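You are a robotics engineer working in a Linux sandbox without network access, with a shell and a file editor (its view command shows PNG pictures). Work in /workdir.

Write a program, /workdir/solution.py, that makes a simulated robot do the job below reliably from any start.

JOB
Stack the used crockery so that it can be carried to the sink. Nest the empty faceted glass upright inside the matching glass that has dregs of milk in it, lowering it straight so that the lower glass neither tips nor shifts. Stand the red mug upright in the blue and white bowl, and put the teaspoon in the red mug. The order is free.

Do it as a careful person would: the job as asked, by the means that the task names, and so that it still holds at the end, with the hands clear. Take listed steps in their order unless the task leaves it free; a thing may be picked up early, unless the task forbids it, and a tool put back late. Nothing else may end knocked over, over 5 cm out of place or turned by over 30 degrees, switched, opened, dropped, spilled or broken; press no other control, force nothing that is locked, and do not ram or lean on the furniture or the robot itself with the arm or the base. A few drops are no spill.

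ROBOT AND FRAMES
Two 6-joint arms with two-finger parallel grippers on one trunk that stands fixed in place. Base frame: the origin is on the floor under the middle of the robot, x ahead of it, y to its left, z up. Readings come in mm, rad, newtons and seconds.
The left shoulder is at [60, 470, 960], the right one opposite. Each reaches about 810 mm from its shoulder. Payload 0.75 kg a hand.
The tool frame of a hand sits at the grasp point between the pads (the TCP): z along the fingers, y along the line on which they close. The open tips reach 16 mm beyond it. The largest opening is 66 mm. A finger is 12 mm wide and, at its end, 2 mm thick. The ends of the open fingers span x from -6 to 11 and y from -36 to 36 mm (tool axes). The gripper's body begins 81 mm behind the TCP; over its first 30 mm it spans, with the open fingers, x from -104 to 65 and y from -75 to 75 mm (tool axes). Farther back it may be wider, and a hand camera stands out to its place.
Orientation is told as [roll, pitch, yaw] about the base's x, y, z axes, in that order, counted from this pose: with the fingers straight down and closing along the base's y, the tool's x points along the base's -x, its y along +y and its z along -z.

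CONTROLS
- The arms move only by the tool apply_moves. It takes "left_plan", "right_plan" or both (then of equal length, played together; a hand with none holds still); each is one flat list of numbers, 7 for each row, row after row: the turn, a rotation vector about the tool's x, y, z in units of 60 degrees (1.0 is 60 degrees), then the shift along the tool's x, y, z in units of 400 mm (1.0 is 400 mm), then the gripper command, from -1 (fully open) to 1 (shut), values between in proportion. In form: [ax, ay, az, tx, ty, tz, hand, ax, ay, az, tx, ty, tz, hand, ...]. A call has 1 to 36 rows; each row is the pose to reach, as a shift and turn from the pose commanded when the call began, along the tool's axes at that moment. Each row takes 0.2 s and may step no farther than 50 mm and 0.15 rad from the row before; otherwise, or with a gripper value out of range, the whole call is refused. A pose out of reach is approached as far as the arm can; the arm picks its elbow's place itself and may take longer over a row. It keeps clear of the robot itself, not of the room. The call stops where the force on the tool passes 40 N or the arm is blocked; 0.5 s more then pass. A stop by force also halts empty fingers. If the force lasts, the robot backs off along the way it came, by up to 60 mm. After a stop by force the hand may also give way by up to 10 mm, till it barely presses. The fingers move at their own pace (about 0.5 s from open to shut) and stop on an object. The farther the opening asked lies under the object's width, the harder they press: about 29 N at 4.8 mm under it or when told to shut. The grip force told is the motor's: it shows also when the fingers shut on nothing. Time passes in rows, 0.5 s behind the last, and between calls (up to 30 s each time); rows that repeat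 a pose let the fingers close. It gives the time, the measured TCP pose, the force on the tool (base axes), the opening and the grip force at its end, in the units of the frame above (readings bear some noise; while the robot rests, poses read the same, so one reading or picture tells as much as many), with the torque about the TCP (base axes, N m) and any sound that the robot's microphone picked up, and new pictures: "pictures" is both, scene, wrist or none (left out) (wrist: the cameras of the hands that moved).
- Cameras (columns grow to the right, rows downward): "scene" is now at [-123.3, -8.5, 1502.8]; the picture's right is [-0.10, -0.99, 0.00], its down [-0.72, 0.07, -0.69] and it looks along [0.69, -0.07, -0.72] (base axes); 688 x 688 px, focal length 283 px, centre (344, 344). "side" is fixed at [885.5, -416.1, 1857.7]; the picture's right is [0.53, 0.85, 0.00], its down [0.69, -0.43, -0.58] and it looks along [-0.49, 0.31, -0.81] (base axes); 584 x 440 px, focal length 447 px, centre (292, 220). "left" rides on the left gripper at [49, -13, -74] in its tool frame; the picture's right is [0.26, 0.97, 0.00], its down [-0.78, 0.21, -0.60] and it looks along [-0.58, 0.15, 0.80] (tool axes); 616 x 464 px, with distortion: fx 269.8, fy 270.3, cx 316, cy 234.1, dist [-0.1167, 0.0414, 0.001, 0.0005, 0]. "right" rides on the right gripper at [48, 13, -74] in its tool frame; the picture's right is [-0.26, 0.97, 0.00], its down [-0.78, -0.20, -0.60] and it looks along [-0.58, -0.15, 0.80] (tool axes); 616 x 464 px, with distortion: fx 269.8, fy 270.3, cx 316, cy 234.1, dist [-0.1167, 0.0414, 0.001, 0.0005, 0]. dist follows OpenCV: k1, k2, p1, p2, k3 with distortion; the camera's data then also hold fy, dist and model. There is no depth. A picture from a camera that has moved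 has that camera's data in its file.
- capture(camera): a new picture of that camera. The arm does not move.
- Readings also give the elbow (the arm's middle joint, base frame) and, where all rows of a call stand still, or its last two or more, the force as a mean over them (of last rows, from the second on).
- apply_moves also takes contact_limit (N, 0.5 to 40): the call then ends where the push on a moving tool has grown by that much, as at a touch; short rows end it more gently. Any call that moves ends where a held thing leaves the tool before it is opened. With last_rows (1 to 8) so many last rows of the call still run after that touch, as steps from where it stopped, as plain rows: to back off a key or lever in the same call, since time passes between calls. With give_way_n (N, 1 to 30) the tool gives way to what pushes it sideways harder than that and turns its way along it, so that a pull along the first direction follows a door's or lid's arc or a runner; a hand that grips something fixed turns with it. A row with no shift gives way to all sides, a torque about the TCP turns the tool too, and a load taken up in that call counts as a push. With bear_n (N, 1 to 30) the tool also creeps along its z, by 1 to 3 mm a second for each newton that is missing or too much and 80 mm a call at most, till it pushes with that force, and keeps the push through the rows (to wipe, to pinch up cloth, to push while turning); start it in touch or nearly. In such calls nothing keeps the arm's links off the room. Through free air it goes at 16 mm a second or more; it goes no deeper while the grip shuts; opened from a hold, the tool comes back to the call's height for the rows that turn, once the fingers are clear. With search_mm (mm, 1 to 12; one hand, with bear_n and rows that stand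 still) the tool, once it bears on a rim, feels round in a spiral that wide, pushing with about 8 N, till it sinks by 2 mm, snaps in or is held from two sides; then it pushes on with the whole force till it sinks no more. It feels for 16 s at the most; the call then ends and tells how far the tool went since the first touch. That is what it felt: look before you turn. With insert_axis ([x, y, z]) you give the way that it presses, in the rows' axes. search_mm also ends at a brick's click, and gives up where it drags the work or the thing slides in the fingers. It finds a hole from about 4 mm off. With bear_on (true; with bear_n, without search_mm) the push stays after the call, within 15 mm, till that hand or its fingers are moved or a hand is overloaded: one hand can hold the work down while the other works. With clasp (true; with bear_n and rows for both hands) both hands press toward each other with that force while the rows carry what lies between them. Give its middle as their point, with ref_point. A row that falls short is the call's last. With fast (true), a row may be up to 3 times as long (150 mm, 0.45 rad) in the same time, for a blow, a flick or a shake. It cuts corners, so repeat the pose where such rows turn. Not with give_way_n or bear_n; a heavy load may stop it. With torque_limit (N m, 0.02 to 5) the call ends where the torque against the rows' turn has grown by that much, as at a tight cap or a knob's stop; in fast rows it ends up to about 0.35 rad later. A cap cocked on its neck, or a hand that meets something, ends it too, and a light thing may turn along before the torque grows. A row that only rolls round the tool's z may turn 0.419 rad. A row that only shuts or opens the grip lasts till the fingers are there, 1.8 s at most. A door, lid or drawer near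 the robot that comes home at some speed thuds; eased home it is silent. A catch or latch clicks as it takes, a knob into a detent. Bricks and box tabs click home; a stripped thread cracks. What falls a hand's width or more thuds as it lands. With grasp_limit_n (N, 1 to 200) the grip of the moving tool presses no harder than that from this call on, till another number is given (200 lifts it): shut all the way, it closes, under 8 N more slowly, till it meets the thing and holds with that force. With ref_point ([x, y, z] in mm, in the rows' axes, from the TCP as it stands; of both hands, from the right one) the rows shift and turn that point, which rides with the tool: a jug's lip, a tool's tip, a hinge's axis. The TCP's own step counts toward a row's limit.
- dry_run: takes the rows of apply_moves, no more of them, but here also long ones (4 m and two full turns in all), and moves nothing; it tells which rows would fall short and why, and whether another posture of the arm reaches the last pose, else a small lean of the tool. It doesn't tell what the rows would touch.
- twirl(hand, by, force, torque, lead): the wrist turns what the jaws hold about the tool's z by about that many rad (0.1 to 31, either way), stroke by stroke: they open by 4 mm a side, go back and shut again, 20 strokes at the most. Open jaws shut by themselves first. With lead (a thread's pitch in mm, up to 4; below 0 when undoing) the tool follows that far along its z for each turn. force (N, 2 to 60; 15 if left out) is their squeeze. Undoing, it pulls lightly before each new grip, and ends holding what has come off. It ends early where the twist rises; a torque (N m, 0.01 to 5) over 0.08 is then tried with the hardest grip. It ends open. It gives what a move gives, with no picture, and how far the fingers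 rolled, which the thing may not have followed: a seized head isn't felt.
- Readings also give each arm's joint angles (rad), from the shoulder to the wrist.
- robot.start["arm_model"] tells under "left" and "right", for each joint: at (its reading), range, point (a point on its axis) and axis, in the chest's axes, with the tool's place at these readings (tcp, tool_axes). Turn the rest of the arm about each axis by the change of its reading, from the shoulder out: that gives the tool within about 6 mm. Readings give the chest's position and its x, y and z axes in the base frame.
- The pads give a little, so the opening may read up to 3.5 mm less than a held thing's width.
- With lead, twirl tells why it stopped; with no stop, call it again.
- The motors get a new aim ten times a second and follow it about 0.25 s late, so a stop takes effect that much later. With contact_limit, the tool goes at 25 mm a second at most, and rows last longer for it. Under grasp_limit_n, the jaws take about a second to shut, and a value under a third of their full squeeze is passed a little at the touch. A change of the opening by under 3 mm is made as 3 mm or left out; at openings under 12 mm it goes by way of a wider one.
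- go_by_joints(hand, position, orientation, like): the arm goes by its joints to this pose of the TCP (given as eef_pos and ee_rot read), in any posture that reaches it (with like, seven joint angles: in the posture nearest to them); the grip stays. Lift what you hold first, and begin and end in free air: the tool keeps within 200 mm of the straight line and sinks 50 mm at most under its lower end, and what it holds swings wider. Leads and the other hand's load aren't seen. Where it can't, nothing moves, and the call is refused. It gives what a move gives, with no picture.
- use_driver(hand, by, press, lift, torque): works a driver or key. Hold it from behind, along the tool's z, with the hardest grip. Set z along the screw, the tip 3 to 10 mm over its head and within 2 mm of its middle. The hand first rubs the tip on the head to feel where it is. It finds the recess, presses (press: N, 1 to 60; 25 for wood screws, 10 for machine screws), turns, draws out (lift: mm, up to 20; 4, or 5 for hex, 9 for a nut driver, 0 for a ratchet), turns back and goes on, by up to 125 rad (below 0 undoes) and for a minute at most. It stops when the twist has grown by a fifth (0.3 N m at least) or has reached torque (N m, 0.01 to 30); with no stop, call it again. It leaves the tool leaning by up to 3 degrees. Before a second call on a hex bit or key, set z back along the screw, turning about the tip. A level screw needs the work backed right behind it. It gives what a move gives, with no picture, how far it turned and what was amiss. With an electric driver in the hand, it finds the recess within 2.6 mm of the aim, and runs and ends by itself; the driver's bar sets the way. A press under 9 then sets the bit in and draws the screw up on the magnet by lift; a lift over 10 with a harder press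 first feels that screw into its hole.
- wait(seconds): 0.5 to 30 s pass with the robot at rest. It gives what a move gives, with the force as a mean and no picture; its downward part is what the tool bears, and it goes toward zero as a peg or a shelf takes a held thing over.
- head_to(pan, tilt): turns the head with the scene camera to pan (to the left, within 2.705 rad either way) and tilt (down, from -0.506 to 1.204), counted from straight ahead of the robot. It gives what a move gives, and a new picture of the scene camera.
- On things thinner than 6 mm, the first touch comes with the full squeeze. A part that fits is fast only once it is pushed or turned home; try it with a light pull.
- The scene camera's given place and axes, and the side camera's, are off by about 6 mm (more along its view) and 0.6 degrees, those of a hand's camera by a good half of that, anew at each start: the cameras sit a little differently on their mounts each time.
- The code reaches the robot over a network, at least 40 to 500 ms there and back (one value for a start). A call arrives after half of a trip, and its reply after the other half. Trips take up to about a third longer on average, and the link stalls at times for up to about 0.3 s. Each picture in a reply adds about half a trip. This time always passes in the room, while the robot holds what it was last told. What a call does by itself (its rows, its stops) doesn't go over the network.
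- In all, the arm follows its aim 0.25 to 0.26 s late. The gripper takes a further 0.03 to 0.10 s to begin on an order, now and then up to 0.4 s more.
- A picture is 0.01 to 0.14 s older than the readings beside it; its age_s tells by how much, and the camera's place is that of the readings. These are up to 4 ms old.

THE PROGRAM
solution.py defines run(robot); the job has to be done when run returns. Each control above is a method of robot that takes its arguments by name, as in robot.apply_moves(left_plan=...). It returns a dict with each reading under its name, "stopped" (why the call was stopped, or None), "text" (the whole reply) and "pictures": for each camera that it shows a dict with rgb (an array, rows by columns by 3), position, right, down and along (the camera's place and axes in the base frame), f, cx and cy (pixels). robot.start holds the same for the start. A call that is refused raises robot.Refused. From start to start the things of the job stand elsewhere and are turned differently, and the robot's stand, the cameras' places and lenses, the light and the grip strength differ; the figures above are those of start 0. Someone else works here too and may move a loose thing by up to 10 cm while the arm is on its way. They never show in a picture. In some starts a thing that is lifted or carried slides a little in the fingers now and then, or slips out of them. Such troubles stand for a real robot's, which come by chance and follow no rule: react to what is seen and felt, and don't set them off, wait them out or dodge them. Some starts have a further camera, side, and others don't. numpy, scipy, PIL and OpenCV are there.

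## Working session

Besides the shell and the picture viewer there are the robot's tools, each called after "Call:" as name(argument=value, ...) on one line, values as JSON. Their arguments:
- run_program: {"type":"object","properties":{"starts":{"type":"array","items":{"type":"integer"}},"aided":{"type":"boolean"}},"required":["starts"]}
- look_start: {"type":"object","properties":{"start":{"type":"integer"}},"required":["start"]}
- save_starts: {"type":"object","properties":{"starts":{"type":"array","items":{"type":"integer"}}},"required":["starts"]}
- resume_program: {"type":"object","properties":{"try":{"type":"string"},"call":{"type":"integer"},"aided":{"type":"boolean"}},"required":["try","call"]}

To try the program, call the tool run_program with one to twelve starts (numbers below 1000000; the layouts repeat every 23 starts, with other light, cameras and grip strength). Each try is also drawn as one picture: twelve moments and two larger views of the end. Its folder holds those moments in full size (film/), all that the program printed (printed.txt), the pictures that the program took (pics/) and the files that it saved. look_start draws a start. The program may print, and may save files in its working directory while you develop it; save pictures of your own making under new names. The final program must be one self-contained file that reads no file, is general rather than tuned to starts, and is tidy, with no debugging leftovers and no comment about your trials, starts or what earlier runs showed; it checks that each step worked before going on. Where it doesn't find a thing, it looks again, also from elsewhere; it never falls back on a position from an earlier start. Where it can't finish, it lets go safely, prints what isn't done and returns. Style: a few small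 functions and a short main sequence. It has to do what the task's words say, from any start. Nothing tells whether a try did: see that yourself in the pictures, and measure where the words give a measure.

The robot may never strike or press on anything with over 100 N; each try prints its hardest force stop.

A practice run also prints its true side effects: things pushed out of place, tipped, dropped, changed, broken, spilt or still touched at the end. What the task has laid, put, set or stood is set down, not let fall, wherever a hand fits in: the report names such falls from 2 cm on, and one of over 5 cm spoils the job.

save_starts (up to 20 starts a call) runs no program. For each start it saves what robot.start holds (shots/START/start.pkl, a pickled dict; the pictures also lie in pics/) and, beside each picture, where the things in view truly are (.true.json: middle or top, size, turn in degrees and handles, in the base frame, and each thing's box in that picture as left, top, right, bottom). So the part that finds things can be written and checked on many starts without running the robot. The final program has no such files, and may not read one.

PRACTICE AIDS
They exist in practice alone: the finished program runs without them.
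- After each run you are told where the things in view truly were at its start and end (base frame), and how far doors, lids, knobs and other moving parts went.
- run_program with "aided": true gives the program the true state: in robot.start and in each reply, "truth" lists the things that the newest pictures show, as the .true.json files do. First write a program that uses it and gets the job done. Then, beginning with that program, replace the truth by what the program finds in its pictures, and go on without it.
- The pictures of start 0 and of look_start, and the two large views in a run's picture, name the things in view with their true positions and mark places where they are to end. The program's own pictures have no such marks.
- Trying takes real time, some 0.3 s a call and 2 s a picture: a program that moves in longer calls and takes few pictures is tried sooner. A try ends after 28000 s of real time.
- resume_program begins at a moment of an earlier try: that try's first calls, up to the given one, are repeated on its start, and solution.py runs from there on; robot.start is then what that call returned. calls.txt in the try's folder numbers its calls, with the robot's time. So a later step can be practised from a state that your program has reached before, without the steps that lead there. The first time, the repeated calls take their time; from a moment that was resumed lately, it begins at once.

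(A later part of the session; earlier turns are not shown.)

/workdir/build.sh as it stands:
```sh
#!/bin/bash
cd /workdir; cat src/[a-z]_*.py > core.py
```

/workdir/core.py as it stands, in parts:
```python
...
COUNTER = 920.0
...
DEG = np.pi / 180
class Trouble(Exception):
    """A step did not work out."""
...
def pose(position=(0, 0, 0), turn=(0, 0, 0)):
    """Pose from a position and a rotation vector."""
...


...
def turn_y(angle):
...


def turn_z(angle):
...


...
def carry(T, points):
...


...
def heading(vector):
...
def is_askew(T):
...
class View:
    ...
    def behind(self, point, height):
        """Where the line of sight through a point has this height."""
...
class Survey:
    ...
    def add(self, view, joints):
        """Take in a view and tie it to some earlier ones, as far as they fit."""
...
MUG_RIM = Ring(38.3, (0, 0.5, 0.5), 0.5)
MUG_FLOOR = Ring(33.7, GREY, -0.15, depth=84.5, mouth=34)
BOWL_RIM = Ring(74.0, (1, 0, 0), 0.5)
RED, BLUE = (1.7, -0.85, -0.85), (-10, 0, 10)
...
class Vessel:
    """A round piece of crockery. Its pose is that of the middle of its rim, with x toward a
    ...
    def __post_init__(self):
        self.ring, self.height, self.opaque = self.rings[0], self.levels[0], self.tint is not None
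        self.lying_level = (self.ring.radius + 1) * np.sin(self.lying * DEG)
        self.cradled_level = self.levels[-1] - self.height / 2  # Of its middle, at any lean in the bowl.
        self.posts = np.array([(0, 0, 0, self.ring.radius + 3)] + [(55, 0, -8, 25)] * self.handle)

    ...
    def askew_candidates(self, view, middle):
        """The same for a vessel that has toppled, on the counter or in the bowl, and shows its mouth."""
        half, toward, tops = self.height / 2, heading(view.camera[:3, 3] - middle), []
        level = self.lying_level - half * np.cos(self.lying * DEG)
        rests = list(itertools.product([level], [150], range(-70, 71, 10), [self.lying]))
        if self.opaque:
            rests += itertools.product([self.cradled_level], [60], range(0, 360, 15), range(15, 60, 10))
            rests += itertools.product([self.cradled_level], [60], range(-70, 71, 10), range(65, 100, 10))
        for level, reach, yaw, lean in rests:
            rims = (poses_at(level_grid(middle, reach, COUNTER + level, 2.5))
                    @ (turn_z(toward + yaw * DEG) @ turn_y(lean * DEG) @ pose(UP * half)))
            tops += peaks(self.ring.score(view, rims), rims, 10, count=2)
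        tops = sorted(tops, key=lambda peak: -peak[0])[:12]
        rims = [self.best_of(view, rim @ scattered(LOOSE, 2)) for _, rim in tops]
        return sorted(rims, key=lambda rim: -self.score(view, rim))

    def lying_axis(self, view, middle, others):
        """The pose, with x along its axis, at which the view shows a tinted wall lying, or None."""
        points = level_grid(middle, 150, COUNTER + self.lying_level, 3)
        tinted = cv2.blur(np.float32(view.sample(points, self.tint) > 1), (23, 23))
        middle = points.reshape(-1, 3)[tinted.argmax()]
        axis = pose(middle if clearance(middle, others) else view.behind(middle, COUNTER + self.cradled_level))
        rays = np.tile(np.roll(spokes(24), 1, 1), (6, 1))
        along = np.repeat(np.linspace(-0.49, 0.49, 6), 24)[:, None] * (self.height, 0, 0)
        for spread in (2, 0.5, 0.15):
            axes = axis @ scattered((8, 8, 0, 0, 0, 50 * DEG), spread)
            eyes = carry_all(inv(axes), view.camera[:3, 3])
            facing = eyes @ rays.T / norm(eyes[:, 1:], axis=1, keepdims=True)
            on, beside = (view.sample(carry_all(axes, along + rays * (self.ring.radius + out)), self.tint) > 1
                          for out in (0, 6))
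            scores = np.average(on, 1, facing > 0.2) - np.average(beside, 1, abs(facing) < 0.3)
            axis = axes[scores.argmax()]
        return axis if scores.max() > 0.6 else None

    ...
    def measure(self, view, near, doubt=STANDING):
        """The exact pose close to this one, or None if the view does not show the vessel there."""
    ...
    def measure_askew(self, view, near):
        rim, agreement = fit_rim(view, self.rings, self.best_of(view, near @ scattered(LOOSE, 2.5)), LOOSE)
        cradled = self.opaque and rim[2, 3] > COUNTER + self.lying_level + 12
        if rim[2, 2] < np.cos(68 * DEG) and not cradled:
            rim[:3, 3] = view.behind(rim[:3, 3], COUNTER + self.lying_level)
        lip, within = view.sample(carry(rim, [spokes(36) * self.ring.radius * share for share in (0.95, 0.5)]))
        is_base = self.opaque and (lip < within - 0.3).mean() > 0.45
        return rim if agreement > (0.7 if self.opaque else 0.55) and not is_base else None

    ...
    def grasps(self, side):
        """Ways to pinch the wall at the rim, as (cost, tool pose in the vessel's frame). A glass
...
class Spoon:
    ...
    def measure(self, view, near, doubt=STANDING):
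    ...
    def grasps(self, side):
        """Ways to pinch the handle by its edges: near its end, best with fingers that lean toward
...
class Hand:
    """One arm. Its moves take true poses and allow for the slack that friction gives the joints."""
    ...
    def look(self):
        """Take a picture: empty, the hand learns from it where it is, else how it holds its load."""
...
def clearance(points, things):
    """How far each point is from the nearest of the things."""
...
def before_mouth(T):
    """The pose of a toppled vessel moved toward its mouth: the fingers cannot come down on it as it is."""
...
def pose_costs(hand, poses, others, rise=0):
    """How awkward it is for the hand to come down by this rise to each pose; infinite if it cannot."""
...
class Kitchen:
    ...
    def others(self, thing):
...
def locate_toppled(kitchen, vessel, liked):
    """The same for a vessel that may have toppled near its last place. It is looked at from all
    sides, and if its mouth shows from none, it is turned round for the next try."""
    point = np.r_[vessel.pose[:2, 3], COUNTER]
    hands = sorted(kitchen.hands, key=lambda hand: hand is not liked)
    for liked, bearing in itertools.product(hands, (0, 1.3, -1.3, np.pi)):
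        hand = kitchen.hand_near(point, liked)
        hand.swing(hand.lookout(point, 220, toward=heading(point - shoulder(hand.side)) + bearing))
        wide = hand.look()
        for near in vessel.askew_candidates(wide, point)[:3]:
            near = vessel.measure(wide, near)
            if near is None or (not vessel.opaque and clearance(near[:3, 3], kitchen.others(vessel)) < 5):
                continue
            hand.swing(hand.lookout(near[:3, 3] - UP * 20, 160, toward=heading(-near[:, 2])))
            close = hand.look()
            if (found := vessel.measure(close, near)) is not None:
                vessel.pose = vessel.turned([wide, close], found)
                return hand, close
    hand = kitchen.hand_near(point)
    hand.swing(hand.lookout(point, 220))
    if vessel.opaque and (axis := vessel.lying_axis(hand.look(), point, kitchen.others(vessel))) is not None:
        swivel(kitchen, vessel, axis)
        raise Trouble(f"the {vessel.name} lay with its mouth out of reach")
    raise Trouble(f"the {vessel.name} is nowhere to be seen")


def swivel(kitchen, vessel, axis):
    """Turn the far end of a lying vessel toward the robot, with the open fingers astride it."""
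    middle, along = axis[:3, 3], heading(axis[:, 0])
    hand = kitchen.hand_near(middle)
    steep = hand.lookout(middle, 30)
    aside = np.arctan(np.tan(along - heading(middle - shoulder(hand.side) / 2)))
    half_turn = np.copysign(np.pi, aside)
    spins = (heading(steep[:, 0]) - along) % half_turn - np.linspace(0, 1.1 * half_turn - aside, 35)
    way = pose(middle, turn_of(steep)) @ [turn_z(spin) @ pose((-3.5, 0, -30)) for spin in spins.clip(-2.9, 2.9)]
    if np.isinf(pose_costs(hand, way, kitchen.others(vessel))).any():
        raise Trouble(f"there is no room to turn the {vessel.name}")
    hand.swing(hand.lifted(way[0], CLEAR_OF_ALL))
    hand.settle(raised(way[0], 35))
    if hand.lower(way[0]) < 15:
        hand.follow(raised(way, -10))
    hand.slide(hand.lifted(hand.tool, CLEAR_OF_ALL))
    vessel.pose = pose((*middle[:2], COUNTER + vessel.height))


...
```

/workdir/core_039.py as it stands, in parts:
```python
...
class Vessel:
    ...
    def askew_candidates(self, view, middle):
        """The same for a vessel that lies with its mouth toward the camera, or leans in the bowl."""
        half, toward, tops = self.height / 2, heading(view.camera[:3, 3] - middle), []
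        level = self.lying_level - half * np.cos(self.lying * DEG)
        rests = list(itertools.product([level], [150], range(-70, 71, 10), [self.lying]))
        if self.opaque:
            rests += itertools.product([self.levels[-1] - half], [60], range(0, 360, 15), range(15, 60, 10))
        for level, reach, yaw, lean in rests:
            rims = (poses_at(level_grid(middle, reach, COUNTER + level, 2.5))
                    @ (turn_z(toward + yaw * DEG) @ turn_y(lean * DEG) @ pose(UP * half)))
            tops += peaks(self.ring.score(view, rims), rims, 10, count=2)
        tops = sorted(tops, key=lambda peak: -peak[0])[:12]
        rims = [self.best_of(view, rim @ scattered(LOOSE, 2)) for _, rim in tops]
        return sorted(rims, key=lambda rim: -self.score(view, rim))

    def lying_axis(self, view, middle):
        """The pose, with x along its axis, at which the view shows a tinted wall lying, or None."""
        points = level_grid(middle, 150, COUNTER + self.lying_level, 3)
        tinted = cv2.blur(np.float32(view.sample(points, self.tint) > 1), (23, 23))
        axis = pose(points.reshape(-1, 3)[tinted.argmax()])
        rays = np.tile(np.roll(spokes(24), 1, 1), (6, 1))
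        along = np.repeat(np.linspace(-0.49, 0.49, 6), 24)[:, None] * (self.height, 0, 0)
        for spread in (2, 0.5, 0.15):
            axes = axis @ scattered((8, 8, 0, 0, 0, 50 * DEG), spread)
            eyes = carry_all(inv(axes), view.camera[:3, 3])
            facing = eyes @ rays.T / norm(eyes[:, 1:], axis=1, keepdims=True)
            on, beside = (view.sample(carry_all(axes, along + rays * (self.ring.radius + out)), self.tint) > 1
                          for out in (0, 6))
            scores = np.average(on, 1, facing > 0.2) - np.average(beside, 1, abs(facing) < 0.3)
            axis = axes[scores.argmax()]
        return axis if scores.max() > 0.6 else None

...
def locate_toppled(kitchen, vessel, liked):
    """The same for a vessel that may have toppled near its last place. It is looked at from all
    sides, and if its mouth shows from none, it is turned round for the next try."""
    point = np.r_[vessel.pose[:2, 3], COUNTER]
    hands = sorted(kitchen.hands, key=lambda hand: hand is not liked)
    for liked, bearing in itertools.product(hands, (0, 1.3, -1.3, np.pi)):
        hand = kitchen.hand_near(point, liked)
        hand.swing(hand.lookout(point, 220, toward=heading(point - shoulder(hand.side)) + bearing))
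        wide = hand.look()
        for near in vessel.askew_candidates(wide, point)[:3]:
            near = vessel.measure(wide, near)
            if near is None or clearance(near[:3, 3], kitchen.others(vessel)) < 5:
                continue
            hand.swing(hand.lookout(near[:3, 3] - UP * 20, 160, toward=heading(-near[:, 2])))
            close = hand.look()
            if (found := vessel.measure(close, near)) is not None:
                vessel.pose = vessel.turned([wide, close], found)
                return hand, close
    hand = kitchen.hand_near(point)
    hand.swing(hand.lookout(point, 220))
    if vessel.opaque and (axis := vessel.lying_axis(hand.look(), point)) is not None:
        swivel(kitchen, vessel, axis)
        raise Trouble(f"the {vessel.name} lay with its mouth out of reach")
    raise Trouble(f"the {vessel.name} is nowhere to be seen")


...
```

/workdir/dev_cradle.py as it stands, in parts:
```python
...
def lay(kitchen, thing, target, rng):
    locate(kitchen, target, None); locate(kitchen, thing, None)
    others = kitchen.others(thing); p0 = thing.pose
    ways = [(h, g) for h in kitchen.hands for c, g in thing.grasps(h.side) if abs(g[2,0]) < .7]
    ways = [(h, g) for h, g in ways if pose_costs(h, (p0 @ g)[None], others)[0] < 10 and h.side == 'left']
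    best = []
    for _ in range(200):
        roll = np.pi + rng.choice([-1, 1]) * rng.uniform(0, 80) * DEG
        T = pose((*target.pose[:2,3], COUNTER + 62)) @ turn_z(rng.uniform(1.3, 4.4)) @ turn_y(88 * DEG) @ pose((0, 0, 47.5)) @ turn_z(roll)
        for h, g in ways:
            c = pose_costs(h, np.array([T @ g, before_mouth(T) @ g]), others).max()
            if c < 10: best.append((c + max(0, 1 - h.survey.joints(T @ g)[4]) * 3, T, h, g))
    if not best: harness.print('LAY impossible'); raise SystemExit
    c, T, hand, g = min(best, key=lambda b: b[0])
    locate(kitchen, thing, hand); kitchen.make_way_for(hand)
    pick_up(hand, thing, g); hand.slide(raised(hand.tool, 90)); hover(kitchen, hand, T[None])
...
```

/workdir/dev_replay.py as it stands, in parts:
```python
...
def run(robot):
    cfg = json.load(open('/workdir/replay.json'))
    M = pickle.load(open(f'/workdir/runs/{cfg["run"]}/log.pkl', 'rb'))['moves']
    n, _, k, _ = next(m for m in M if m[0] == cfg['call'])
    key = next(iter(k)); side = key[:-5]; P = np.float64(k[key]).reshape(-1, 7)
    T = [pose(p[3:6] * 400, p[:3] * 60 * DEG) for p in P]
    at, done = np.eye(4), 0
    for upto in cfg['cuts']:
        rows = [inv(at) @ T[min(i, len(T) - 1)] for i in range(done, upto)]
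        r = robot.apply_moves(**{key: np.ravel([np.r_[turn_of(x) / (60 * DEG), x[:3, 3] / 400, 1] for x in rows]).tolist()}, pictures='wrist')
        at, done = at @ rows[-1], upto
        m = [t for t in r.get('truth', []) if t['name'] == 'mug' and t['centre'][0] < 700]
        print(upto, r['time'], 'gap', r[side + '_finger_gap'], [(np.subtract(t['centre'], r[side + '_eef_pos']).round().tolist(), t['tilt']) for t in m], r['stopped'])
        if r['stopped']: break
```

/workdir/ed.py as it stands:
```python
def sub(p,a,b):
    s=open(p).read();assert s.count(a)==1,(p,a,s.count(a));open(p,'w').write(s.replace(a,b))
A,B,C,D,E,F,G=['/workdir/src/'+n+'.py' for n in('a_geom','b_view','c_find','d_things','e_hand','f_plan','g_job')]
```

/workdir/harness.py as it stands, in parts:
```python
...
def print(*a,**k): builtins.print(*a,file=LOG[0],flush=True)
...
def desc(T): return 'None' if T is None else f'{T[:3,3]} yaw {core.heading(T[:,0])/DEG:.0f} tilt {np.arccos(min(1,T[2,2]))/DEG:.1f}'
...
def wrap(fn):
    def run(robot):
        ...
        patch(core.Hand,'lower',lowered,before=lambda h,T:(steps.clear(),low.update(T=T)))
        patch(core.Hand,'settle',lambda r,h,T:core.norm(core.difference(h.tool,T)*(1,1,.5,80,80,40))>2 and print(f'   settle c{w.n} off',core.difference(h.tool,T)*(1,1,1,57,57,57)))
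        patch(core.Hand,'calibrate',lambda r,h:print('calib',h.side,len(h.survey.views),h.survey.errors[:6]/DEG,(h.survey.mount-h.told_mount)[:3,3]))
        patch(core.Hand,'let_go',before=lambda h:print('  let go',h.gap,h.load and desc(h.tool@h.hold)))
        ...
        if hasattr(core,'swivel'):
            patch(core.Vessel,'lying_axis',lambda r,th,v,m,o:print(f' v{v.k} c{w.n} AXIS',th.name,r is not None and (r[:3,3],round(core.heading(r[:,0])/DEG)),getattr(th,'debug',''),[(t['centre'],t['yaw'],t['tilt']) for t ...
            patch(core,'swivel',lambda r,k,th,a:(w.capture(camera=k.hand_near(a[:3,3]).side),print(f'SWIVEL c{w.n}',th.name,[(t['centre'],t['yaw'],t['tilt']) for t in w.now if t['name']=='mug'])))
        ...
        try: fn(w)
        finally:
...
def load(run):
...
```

Call:
run_program(starts=[4,5], aided=true)

```text
start 4: the program ran to its end; ended at 138 s after 73 calls; force stops 0; side effects: none; picture: runs/043_start4/film.png
truly, at the start (base frame, mm): faceted glass middle [348.0, -135.0, 965.0], turned -56.0 degrees; faceted glass middle [443.0, -378.0, 965.0], turned 24.0 degrees; mug middle [399.0, 5.0, 967.0], turned -72.0 degrees; cereal bowl middle [403.0, 349.0, 954.0], turned 119.0 degrees; teaspoon middle [298.0, 128.0, 927.0], turned -99.0 degrees; black probe middle [545.0, 478.0, 926.0], turned -90.0 degrees; red probe middle [570.0, 478.0, 926.0], turned -90.0 degrees; hob screw middle [590.0, -460.0, 928.0], turned -90.0 degrees; hob screw middle [586.0, -550.0, 923.0], turned -87.0 degrees; hob screw middle [612.0, -518.0, 923.0], turned 47.0 degrees; plug fuse middle [619.0, 455.0, 923.0], turned -82.0 degrees; black test lead middle [584.0, 635.0, 923.0]; red test lead middle [608.0, 595.0, 923.0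]; blanking cap middle [620.0, -330.0, 944.0], turned -90.0 degrees; gas union middle [620.0, -330.0, 935.0], turned -90.0 degrees; insulating tape middle [600.0, -680.0, 929.0], turned -90.0 degrees
truly, at the end (base frame, mm): faceted glass middle [348.0, -135.0, 965.0], turned -56.0 degrees; faceted glass middle [443.0, -378.0, 965.0], turned 24.0 degrees; mug middle [408.0, 338.0, 981.0], turned -69.0 degrees; cereal bowl middle [403.0, 349.0, 954.0], turned 118.0 degrees; teaspoon middle [298.0, 128.0, 927.0], turned -99.0 degrees; black probe middle [545.0, 478.0, 926.0], turned -90.0 degrees; red probe middle [570.0, 478.0, 926.0], turned -90.0 degrees; spanner middle [595.0, 265.0, 923.0], turned -42.0 degrees; plug fuse middle [619.0, 455.0, 923.0], turned -82.0 degrees; plug fuse middle [664.0, 480.0, 923.0], turned -82.0 degrees; spanner middle [575.0, 110.0, 924.0], turned -107.0 degrees; hob screw middle [590.0, -460.0, 928.0], turned -90.0 degrees; hob screw middle [586.0, -550.0, 923.0], turned -87.0 degrees; red test lead middle [608.0, 595.0, 923.0]; hob screw middle [612.0, -518.0, 923.0], turned 47.0 degrees; black test lead middle [584.0, 635.0, 923.0]

start 5: the program ran to its end; ended at 126 s after 73 calls; force stops 0; side effects: none; picture: runs/043_start5/film.png
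truly, at the start (base frame, mm): faceted glass middle [475.0, -188.0, 965.0], turned 166.0 degrees; faceted glass middle [446.0, -304.0, 965.0], turned 71.0 degrees; mug middle [538.0, 89.0, 967.0], turned -84.0 degrees; cereal bowl middle [467.0, 345.0, 954.0], turned 121.0 degrees; teaspoon middle [409.0, 88.0, 927.0], turned -105.0 degrees; black probe middle [645.0, 478.0, 926.0], turned -90.0 degrees; red probe middle [670.0, 478.0, 926.0], turned -90.0 degrees
truly, at the end (base frame, mm): faceted glass middle [475.0, -188.0, 965.0], turned 166.0 degrees; faceted glass middle [446.0, -304.0, 965.0], turned 71.0 degrees; mug middle [470.0, 332.0, 981.0], turned -85.0 degrees; cereal bowl middle [468.0, 345.0, 954.0], turned 120.0 degrees; teaspoon middle [409.0, 88.0, 927.0], turned -105.0 degrees; black probe middle [645.0, 478.0, 926.0], turned -90.0 degrees; red probe middle [670.0, 478.0, 926.0], turned -90.0 degrees; spanner middle [695.0, 265.0, 923.0], turned -42.0 degrees; spanner middle [675.0, 110.0, 924.0], turned -107.0 degrees; red test lead middle [708.0, 595.0, 923.0]; black test lead middle [684.0, 635.0, 923.0]; igniter battery middle [818.0, 470.0, 927.0], turned -82.0 degrees
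```

```bash
cd /workdir && cp core_039.py solution.py; tail -3 runs/043_start4/log.txt | cut -c1-150; cat > t85.py <<'E'
import pickle
from core import *
np.set_printoptions(suppress=True,precision=1,linewidth=200)
class R: start=pickle.load(open('shots/0/start.pkl','rb'))
h=Hand(R,'left',300)
mug = Vessel("red mug", (MUG_RIM, MUG_FLOOR), (95, 109), tint=RED, handle=True, pinch=27, depth=14)
bowl = Vessel("bowl", (BOWL_RIM,), (68,), tint=BLUE)
b=(403,349);bowl.pose=pose((*b,988))
G=np.array([g for _,g in mug.grasps('left')]);tilt=np.arcsin(G[:,2,0])/DEG
up=pose_costs(h,pose((*b,1029))@turn_z(-69*DEG)@G,[bowl])
for mouth in range(60,280,20):
  for roll in (105,135,180,225,255):
    T=pose((*b,COUNTER+62))@turn_z(mouth*DEG)@turn_y(88*DEG)@pose((0,0,47.5))@turn_z(roll*DEG)
    c=np.maximum(pose_costs(h,T@G,[bowl]),pose_costs(h,before_mouth(T)@G,[bowl]))
    if (c<10).any(): print(mouth,roll,[(round(tilt[i]),round(heading(G[i][:,3])/DEG),round(c[i],1),round(up[i],1)) for i in np.where(c<10)[0]][:5])
E
python t85.py | sed 's/np.float64//g' | head -40
```

```text
  located red mug [ 398.4  356.2 1028.4] yaw -68 tilt 2.0 | err [-2.8  0.5 -0.1] true yaw -69.0 tilt 2
LAY impossible
END t 137.5 calls 73 real 182
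80 105 [(50, 114, (2.6), (inf))]
80 135 [(50, 84, (2.6), (inf))]
100 105 [(50, 114, (1.5), (inf))]
100 135 [(50, 84, (1.5), (inf))]
100 225 [(50, -84, (2.5), (inf))]
100 255 [(50, -114, (2.5), (0.5))]
120 105 [(50, 114, (3.5), (inf))]
120 135 [(50, 84, (3.5), (inf))]
120 225 [(50, -84, (1.5), (inf))]
120 255 [(50, -114, (1.5), (0.5))]
140 105 [(50, 114, (1.8), (inf))]
140 135 [(50, 84, (1.8), (inf))]
140 225 [(50, -84, (1.5), (inf))]
140 255 [(50, -114, (1.5), (0.5))]
160 105 [(50, 114, (1.5), (inf))]
160 135 [(50, 84, (1.5), (inf))]
160 225 [(50, -84, (1.5), (inf))]
160 255 [(50, -114, (1.5), (0.5))]
180 105 [(50, 114, (1.5), (inf))]
180 135 [(50, 84, (1.5), (inf))]
180 225 [(50, -84, (1.8), (inf))]
180 255 [(50, -114, (1.8), (0.5))]
200 105 [(50, 114, (1.5), (inf))]
200 135 [(50, 84, (1.5), (inf))]
220 105 [(50, 114, (2.2), (inf))]
220 135 [(50, 84, (2.2), (inf))]
220 225 [(50, -84, (1.5), (inf))]
220 255 [(50, -114, (1.5), (0.5))]
240 225 [(50, -84, (2.4), (inf))]
240 255 [(50, -114, (2.4), (0.5))]
```

```bash
cd /workdir && sed -i 's/if abs(g\[2,0\]) < .7\]/]/; s/rng.uniform(0, 80) \* DEG/rng.uniform(40, 80) * DEG/' dev_cradle.py && cp dev_cradle.py solution.py
```

```text
(no output)
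```

Call:
run_program(starts=[4,5], aided=true)

```text
start 4: the program ran to its end; ended at 212 s after 100 calls; force stops 0; side effects: mug tipped; mug is still touched; picture: runs/044_start4/film.png
truly, at the start (base frame, mm): faceted glass middle [348.0, -135.0, 965.0], turned -56.0 degrees; faceted glass middle [443.0, -378.0, 965.0], turned 24.0 degrees; mug middle [399.0, 5.0, 967.0], turned -72.0 degrees; cereal bowl middle [403.0, 349.0, 954.0], turned 119.0 degrees; teaspoon middle [298.0, 128.0, 927.0], turned -99.0 degrees; black probe middle [545.0, 478.0, 926.0], turned -90.0 degrees; red probe middle [570.0, 478.0, 926.0], turned -90.0 degrees; hob screw middle [590.0, -460.0, 928.0], turned -90.0 degrees; hob screw middle [586.0, -550.0, 923.0], turned -87.0 degrees; hob screw middle [612.0, -518.0, 923.0], turned 47.0 degrees; plug fuse middle [619.0, 455.0, 923.0], turned -82.0 degrees; black test lead middle [584.0, 635.0, 923.0]; red test lead middle [608.0, 595.0, 923.0]; blanking cap middle [620.0, -330.0, 944.0], turned -90.0 degrees; gas union middle [620.0, -330.0, 935.0], turned -90.0 degrees; insulating tape middle [600.0, -680.0, 929.0], turned -90.0 degrees
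truly, at the end (base frame, mm): faceted glass middle [348.0, -135.0, 965.0], turned -56.0 degrees; faceted glass middle [443.0, -378.0, 965.0], turned 24.0 degrees; mug middle [405.0, 366.0, 1056.0], turned 59.0 degrees; cereal bowl middle [405.0, 351.0, 954.0], turned 114.0 degrees; teaspoon middle [298.0, 128.0, 927.0], turned -99.0 degrees; spanner middle [595.0, 265.0, 923.0], turned -42.0 degrees; spanner middle [575.0, 110.0, 924.0], turned -107.0 degrees; hob screw middle [590.0, -460.0, 928.0], turned -90.0 degrees; red test lead middle [608.0, 595.0, 923.0]; hob screw middle [586.0, -550.0, 923.0], turned -87.0 degrees; hob screw middle [612.0, -518.0, 923.0], turned 47.0 degrees; igniter battery middle [718.0, 470.0, 927.0], turned -82.0 degrees; blanking cap middle [620.0, -330.0, 944.0], turned -90.0 degrees; sponge middle [710.0, 170.0, 936.0]; gas union middle [620.0, -330.0, 935.0], turned -90.0 degrees; insulating tape middle [600.0, -680.0, 929.0], turned -90.0 degrees
c100 Trouble: the left hand cannot bring the red mug where it is to go.

start 5: the program ran to its end; ended at 593 s after 252 calls; force stops 0; side effects: cereal bowl was pushed out of place; picture: runs/044_start5/film.png
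truly, at the start (base frame, mm): faceted glass middle [475.0, -188.0, 965.0], turned 166.0 degrees; faceted glass middle [446.0, -304.0, 965.0], turned 71.0 degrees; mug middle [538.0, 89.0, 967.0], turned -84.0 degrees; cereal bowl middle [467.0, 345.0, 954.0], turned 121.0 degrees; teaspoon middle [409.0, 88.0, 927.0], turned -105.0 degrees; black probe middle [645.0, 478.0, 926.0], turned -90.0 degrees; red probe middle [670.0, 478.0, 926.0], turned -90.0 degrees
truly, at the end (base frame, mm): faceted glass middle [475.0, -188.0, 965.0], turned 166.0 degrees; faceted glass middle [446.0, -304.0, 965.0], turned 71.0 degrees; mug middle [484.0, 320.0, 980.0], turned -107.0 degrees; cereal bowl middle [487.0, 332.0, 954.0], turned -145.0 degrees; teaspoon middle [409.0, 88.0, 927.0], turned -105.0 degrees; black probe middle [645.0, 478.0, 926.0], turned -90.0 degrees
truly, parts that move: multimeter dial turns from -90 (shut) to 90 (open) degrees: 0 at the start, 0 to 0 on the way, 0 at the end
c184 Trouble: the red mug lay with its mouth out of reach.
```

```bash
cd /workdir && cp core_039.py solution.py; sed -n '/LAID/,$p' runs/044_start5/log.txt | grep -v "a=0\.[0-4]" | cut -c1-230 | head -70
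```

```text
LAID 1.4449057384597155 red mug [432.1 373.6 983.7] mouth 142
   lower c129 left 1.1 gap 65.9 off [1.6 2.4] 34:30.7/6 .. 22:17.4/6 15:14.0/6 9:9.6/6 6:7.5/7 3:4.5/7 -0:1.1/9
TURNED AWAY 1.0708478567055408 [([454.0, 334.0, 981.0], -150.0, 82), ([470.0, 341.0, 954.0], -45.0, 0)]
 v25 c135 bowl: a=1.00 [471.3 340.9 988. ] yaw 0 tilt 0.0 d [-0.2  0.5  0. ] | err [ 1.3 -0.1 -0. ] true yaw -45.0 tilt 0
 v26 c137 bowl: a=1.00 [471.4 341.3 988. ] yaw -0 tilt 0.0 d [ 0.1  0.3 -0. ] | err [ 1.4  0.3 -0. ] true yaw -45.0 tilt 0
  located bowl [471.4 341.3 988. ] yaw -0 tilt 0.0 | err [ 1.4  0.3 -0. ] true yaw -45.0 tilt 0
  IS_IN v26 red mug False 0.31 [ 463.5  317.2 1015. ] yaw 0 tilt 0.0 False
overview red mug [array([414., 309.]), array([497., 395.]), array([635., -84.])]
 v29 c145 red mug: a=0.56 None  | err [-59.1  22.4  -0.7] true yaw -150.0 tilt 82
 v29 c145 red mug: a=0.58 None  | err [-34.2  46.3 -50.2] true yaw -150.0 tilt 82
 v30 c148 red mug: a=0.64 None  | err [ 40.8 -41.8 -44.2] true yaw -150.0 tilt 82
 v31 c151 red mug: a=0.64 None  | err [-30.5  35.  -58.6] true yaw -150.0 tilt 82
 v33 c155 red mug: a=0.55 None  | err [-56.   22.8  -2.1] true yaw -150.0 tilt 82
 v33 c155 red mug: a=0.62 None  | err [-62.4  20.6   1.5] true yaw -150.0 tilt 82
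 v33 c155 red mug: a=0.51 None  | err [ 12.   52.3 -76.7] true yaw -150.0 tilt 82
 v34 c158 red mug: a=0.60 None  | err [ 40.9 -41.7 -44.2] true yaw -150.0 tilt 82
 v35 c161 red mug: a=0.62 None  | err [-30.6  35.  -58.6] true yaw -150.0 tilt 82
 v37 c165 AXIS red mug (array([475.8, 333.6, 981.5]), -64)  [([454.0, 334.0, 981.0], -150.0, 82)]
   lower c180 left 2.5 gap 66.1 off [1.  0.8] 36:33.8/7 .. 8:5.3/6 0:2.8/14 -5:2.5/20 -8:2.4/21 -11:2.3/24 -3:2.5/1
SWIVEL c184 red mug [([486.0, 351.0, 982.0], 89.0, 84)]
Trouble: the red mug lay with its mouth out of reach.
  let go 65.9 None
 v38 c190 bowl: a=0.96 [486.  332.6 988. ] yaw -0 tilt 0.0 d [-0.9 -0.1  0. ] | err [ 3.  -0.4  0. ] true yaw -143.0 tilt 0
 v39 c192 bowl: a=0.88 [485.3 332.8 988. ] yaw -0 tilt 0.0 d [-0.7  0.1 -0. ] | err [ 2.3 -0.2 -0. ] true yaw -143.0 tilt 0
  located bowl [485.3 332.8 988. ] yaw -0 tilt 0.0 | err [ 2.3 -0.2 -0. ] true yaw -143.0 tilt 0
  IS_IN v39 red mug False 0.35 [ 475.8  333.6 1015. ] yaw 0 tilt 0.0 False
overview red mug [array([426., 330.]), array([635., -84.]), array([ 652., -130.])]
 v42 c200 red mug: a=0.57 None  | err [-45.7   1.2 -47.2] true yaw 89.0 tilt 84
 v43 c203 red mug: a=0.52 None  | err [ 48.2 -13.3  -9.7] true yaw 89.0 tilt 84
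 v45 c208 red mug: a=0.84 [440.3 333.3 984.2] yaw -178 tilt 83.5 d [ 0.  -0.6 -1.1] | err [-45.4   1.3 -45.3] true yaw 89.0 tilt 84
 v46 c210 red mug: a=0.70 [442.9 334.1 981.2] yaw -178 tilt 83.3 d [ 2.6  0.9 -3.1] | err [-42.8   2.1 -48.3] true yaw 89.0 tilt 84
  located red mug [442.9 334.1 981.2] yaw 89 tilt 83.3 | err [-42.8   2.1 -48.3] true yaw 89.0 tilt 84
PLAN t517 red mug left tilt 40 [-0.3 -0.2  2.3 -1.3  0.3  0.4]  [-0.1 -0.  -0.   0.  -0.7  1.8] [-0.9  0.5  1.9] 110
   lower c222 left 0.3 gap 27.9 off [0.8 0.8] 16:21.2/7 .. 11:15.9/6 8:13.7/6 5:10.6/6 2:6.6/5 -1:4.5/5 -4:0.3/5
 v47 c228 HELD red mug: a=0.82 [443.9 335.6 995.8] yaw 76 tilt 74.0 hold [ 6.5 35.7 -7.5] chg [-4.4 -2.6 -1.1 -1.4 13.3  2.9] | err [-40.5   8.1 -40.7] true yaw 76.0 tilt 73
 v39 c228 bowl: a=0.89 [485.4 332.8 988. ] yaw -0 tilt 0.0 d [ 0.1 -0.   0. ] | err [-1.6  0.8 -0. ] true yaw -145.0 tilt 0
  carried c230 t558 lowest 109 off [-0.9 -3.2] [-0.5  0.1  1.3  0.4  1.6  1.8]
 v48 c231 HELD red mug: a=0.97 [ 485.6  335.1 1126.5] yaw -106 tilt 0.5 hold [ 6.5 35.7 -9.4] chg [-0.1  0.  -1.9  0.2  0.6 -0.1] | err [ 2.7 -0.9  1. ] true yaw -108.0 tilt 1
  MOVED? v48 bowl False sum -17.6 seen 22 at [ 3 -2]
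   lower c245 left 12.9 gap 6.1 off [ 0.7 -1.1] 91:74.8/4 .. 24:23.2/4 19:17.8/3 15:15.0/5 12:13.6/8 9:13.0/10 13:12.9/-0
  let go 6.1 [ 487.6  338.2 1028.8] yaw -105 tilt 1.3
 v49 c251 bowl: a=1.00 [489.7 331.8 988. ] yaw 0 tilt 0.0 d [ 4.3 -1.   0. ] | err [ 2.7 -0.2 -0. ] true yaw -145.0 tilt 0
  located red mug [ 493.8  336.4 1026.6] yaw -108 tilt 0.8 | err [ 4.3 -1.8 -0.9] true yaw -107.0 tilt 2
  IS_IN v49 red mug True 0.93 [ 493.8  336.4 1026.6] yaw -108 tilt 0.8 [('facet', 475, -188, 965, 0), ('facet', 446, -304, 965, 0), ('mug', 484, 320, 980, 2), ('cerea', 487, 332, 954, 0), ('teasp', 409, 88, 927, 0)]
END t 593.3 calls 252 real 749
```

View /workdir/runs/044_start5/film.png

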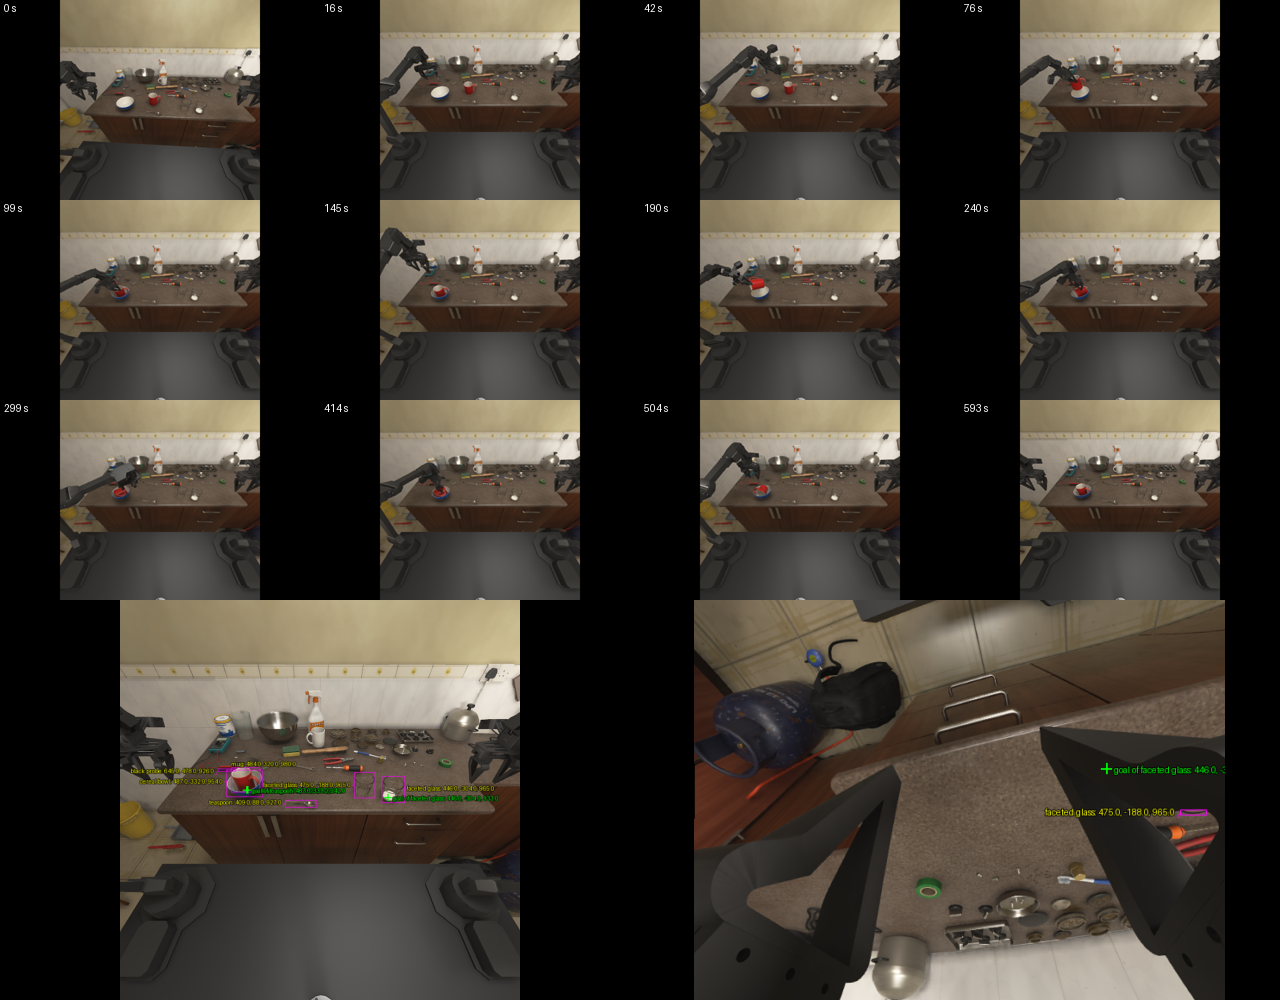

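```bash
cd /workdir && python - <<'E'
from ed import *
sub(D,"def lying_axis(self, view, middle, others):","def lying_axis(self, view, middle):")
sub(D,'''        middle = points.reshape(-1, 3)[tinted.argmax()]
        axis = pose(middle if clearance(middle, others) else view.behind(middle, COUNTER + self.cradled_level))
''','''        axis = pose(points.reshape(-1, 3)[tinted.argmax()])
''')
sub(D,'''        self.cradled_level = self.levels[-1] - self.height / 2  # Of its middle, at any lean in the bowl.
''','')
sub(D,'''            rests += itertools.product([self.cradled_level], [60], range(0, 360, 15), range(15, 60, 10))
            rests += itertools.product([self.cradled_level], [60], range(-70, 71, 10), range(65, 100, 10))
''','''            rests += itertools.product([self.levels[-1] - half], [60], range(0, 360, 15), range(15, 60, 10))
            rests += itertools.product([self.levels[-1] - half], [60], range(-70, 71, 10), range(65, 100, 10))
''')
sub(D,'''        cradled = self.opaque and rim[2, 3] > COUNTER + self.lying_level + 12
        if rim[2, 2] < np.cos(68 * DEG) and not cradled:
''','''        in_bowl = self.opaque and rim[2, 3] > COUNTER + self.lying_level + 12
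        if rim[2, 2] < np.cos(68 * DEG) and not in_bowl:
''')
sub(G,"vessel.lying_axis(hand.look(), point, kitchen.others(vessel)))","vessel.lying_axis(hand.look(), point))")
sub(G,'''    middle, along = axis[:3, 3], heading(axis[:, 0])
''','''    middle, along = axis[:3, 3], heading(axis[:, 0])
    if clearance(middle, kitchen.others(vessel)) == 0:
        raise Trouble(f"the {vessel.name} lies in another thing, which would turn with it")
''')
E
./build.sh; sed -i 's/lambda r,th,v,m,o:print/lambda r,th,v,m:print/' harness.py; diff core_039.py core.py; awk 'length>118{print FILENAME": "FNR": "length}' core.py
cat > t86.py <<'E'
from harness import *
from core import *
import builtins
V=load('044_start5')
mug = Vessel("red mug", (MUG_RIM, MUG_FLOOR), (95, 109), tint=RED, handle=True, pinch=27, depth=14)
bowl = Vessel("bowl", (BOWL_RIM,), (68,), tint=BLUE); bowl.pose=pose((471,341,988))
a=mug.lying_axis(V[37],np.array([463.,317,920])); builtins.print(a if a is None else (a[:3,3],clearance(a[:3,3],[bowl])))
for k in (45,46):
    v=V[k]
    for near in mug.askew_candidates(v,np.array([475.8,333.6,920]))[:2]: builtins.print(k,desc(mug.measure(v,near)))
E
python t86.py
```

```text
551c551
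<         """The same for a vessel that lies with its mouth toward the camera, or leans in the bowl."""
---
>         """The same for a vessel that has toppled, on the counter or in the bowl, and shows its mouth."""
556a557
>             rests += itertools.product([self.levels[-1] - half], [60], range(-70, 71, 10), range(65, 100, 10))
609c610,611
<         if rim[2, 2] < np.cos(68 * DEG):
---
>         in_bowl = self.opaque and rim[2, 3] > COUNTER + self.lying_level + 12
>         if rim[2, 2] < np.cos(68 * DEG) and not in_bowl:
1158c1160
<             if near is None or clearance(near[:3, 3], kitchen.others(vessel)) < 5:
---
>             if near is None or (not vessel.opaque and clearance(near[:3, 3], kitchen.others(vessel)) < 5):
1175a1178,1179
>     if clearance(middle, kitchen.others(vessel)) == 0:
>         raise Trouble(f"the {vessel.name} lies in another thing, which would turn with it")
(array([478. , 342.8, 959.3]), np.float64(0.0))
45 [440.3 333.2 984. ] yaw -178 tilt 83.5
45 [ 426.3  333.2 1008.6] yaw -177 tilt 67.7
46 None
46 None
```

```bash
cd /workdir && cat > t87.py <<'E'
import glob,os,builtins,sys
from harness import *
import core, core_039
from multiprocessing import Pool
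def mk(M): return M.Vessel("red mug", (M.MUG_RIM, M.MUG_FLOOR), (95, 109), tint=M.RED, handle=True, pinch=27, depth=14)
def one(n):
    V=load(n);seen=set();out=[]
    for kind,name,k,near,T in V.calls:
        if kind=='measure' and name=='red mug' and T is not None and core.is_askew(near) and k not in seen:
            seen.add(k);v=V[k]
            if k-1 in seen:
                r=[mk(M).measure(v,near) for M in (core_039,core)];tag='close'
            else:
                p=np.r_[core.carry(T,(0,0,-45))[:2]+(12,-9),920];tag='wide'
                r=[next((x for c in mk(M).askew_candidates(v,p)[:3] if (x:=mk(M).measure(v,c)) is not None),None) for M in (core_039,core)]
            out.append(f'{n} v{k} {tag} run {T[:3,3]} {np.arccos(T[2,2])/DEG:.0f} | '+' | '.join('None' if x is None else f'{(x-T)[:3,3]} {np.arccos(x[2,2])/DEG:.0f}' for x in r))
    return out
names=[os.path.basename(d) for d in sorted(glob.glob('runs/*')) if int(os.path.basename(d)[:3]) in (21,25,32,33,34,35,36,44) and os.path.exists(d+'/log.pkl')]
with Pool(4) as P:
    for o in P.imap(one,names):
        for l in o: builtins.print(l)
E
timeout 560 python t87.py
```

```text
021_start1 v54 wide run [344.7 248.  959.3] 89 | [-0.  0.  0.] 89 | [-0.  0.  0.] 89
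021_start1 v55 close run [344.  246.9 959.3] 87 | [-0.1  0.   0. ] 87 | [-0.1  0.   0. ] 87
021_start12 v69 wide run [455.8 160.4 959.3] 86 | [-0.3  0.2  0. ] 86 | [-0.3  0.2  0. ] 86
021_start12 v70 close run [455.8 160.8 959.3] 88 | [-0.   0.1  0. ] 88 | [-0.   0.1  0. ] 88
021_start16 v93 wide run [433.3  89.1 959.3] 88 | [ 0.3 -0.3  0. ] 88 | [ 0.3 -0.3  0. ] 88
021_start16 v94 close run [432.3  89.4 959.3] 88 | [-0.  -0.3  0. ] 89 | [-0.  -0.3  0. ] 89
021_start3 v72 wide run [419.9 185.9 959.3] 81 | None | [-14.8  -7.5  18.6] 81
021_start3 v73 close run [412.1 187.6 959.3] 80 | [-1.7 -8.5  5.6] 68 | [-1.7 -8.5  5.6] 68
021_start5 v74 wide run [507.9 206.8 959.3] 89 | [ 0.1 -0.   0. ] 89 | [ 0.1 -0.   0. ] 89
021_start5 v75 close run [508.5 206.9 959.3] 86 | [ 0.4 -0.2  0. ] 86 | [ 0.4 -0.2  0. ] 86
021_start9 v52 wide run [409.   95.6 959.3] 88 | [ 1.9 -2.1  0. ] 88 | [-12.4  15.7  21.9] 88
021_start9 v53 close run [408.1  97.2 959.3] 88 | [0.7 0.3 0. ] 88 | [0.7 0.3 0. ] 88
025_start96 v53 wide run [367.3 178.6 959.3] 91 | None | None
025_start96 v218 wide run [368.3 179.2 959.3] 91 | None | None
032_start210 v26 wide run [428.2 145.2 959.3] 91 | None | None
032_start210 v32 wide run [427.9 145.4 959.3] 91 | None | None
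032_start210 v36 wide run [428.4 144.5 959.3] 91 | None | None
032_start210 v58 wide run [473.4 115.  959.3] 92 | None | None
032_start210 v60 wide run [468.4 211.  959.3] 90 | [-0.  -0.2  0. ] 90 | [-0.  -0.2  0. ] 90
032_start210 v61 close run [468.4 211.3 959.3] 89 | [0. 0. 0.] 89 | [0. 0. 0.] 89
033_start12 v35 wide run [398.6  68.  959.3] 86 | [-0.2  0.5  0. ] 90 | [-0.2  0.5  0. ] 90
033_start12 v42 wide run [395.8  68.3 959.3] 87 | [ 1.5 -0.7  0. ] 86 | [ 1.5 -0.7  0. ] 86
033_start12 v72 wide run [429.   61.  959.3] 88 | [-0.3 -0.4  0. ] 88 | [-0.3 -0.4  0. ] 88
033_start12 v73 close run [428.3  61.  959.3] 88 | [0.  0.4 0. ] 89 | [0.  0.4 0. ] 89
033_start20 v40 wide run [342.8 145.9 959.3] 92 | None | None
033_start20 v74 wide run [ 366.   201.3 1027.7] 7 | [-0.   0.5 -0.5] 7 | [-0.   0.5 -0.5] 7
033_start20 v98 wide run [342.6 146.3 959.3] 91 | None | None
033_start20 v136 wide run [342.4 146.4 959.3] 91 | None | None
033_start20 v164 wide run [341.4 144.4 959.3] 91 | None | None
033_start20 v168 wide run [342.1 146.4 959.3] 91 | None | None
033_start20 v170 wide run [341.2 144.5 959.3] 92 | None | [-21.9  27.6  79.9] 5
033_start20 v171 close run [340.9 146.1 959.3] 94 | None | None
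034_start16 v40 wide run [451.7 535.2 959.3] 89 | [0.  0.3 0. ] 90 | [0.  0.3 0. ] 90
034_start16 v41 close run [452.5 535.4 959.3] 89 | [-0.   0.1  0. ] 90 | [-0.   0.1  0. ] 90
034_start20 v46 wide run [ 399.6  184.1 1029.6] 9 | [-3.5 -6.7  3.9] 8 | [-3.5 -6.7  3.9] 8
034_start20 v49 wide run [433.8 159.1 959.3] 92 | None | None
034_start20 v50 close run [433.5 158.3 959.3] 92 | None | None
034_start20 v77 wide run [416.5 158.  959.3] 91 | None | None
034_start20 v99 wide run [416.  162.9 959.3] 88 | [-0.1 -0.1  0. ] 89 | [-0.1 -0.1  0. ] 89
034_start20 v100 close run [416.5 162.9 959.3] 89 | [-0. -0.  0.] 89 | [-0. -0.  0.] 89
034_start20 v119 wide run [438.6 151.4 959.3] 87 | [ 0.  -0.1  0. ] 87 | [ 0.  -0.1  0. ] 87
034_start20 v120 close run [437.7 152.  959.3] 87 | [-0.1  0.   0. ] 87 | [-0.1  0.   0. ] 87
034_start9 v41 wide run [505.5 207.8 959.3] 90 | [-0.1 -0.5  0. ] 90 | [-0.1 -0.5  0. ] 90
034_start9 v43 wide run [506.4 206.7 959.3] 89 | [0. 0. 0.] 89 | [0. 0. 0.] 89
035_start96 v56 wide run [358.5 192.2 959.3] 89 | [0.1 0.  0. ] 89 | [0.1 0.  0. ] 89
035_start96 v57 close run [359.2 192.1 959.3] 86 | [-0.1  0.   0. ] 87 | [-0.1  0.   0. ] 87
036_start12 v68 wide run [465.8 147.3 959.3] 88 | [ 0.6 -0.4  0. ] 88 | [ 0.6 -0.4  0. ] 88
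036_start12 v69 close run [465.3 147.6 959.3] 88 | [-0.  -0.3  0. ] 88 | [-0.  -0.3  0. ] 88
044_start5 v45 wide run [440.3 333.3 984.2] 84 | None | [ 0.1 -0.1 -0.4] 83
044_start5 v46 close run [442.9 334.1 981.2] 83 | [ 26.4   2.6 -21.9] 83 | [-0.1  0.   0. ] 83
```

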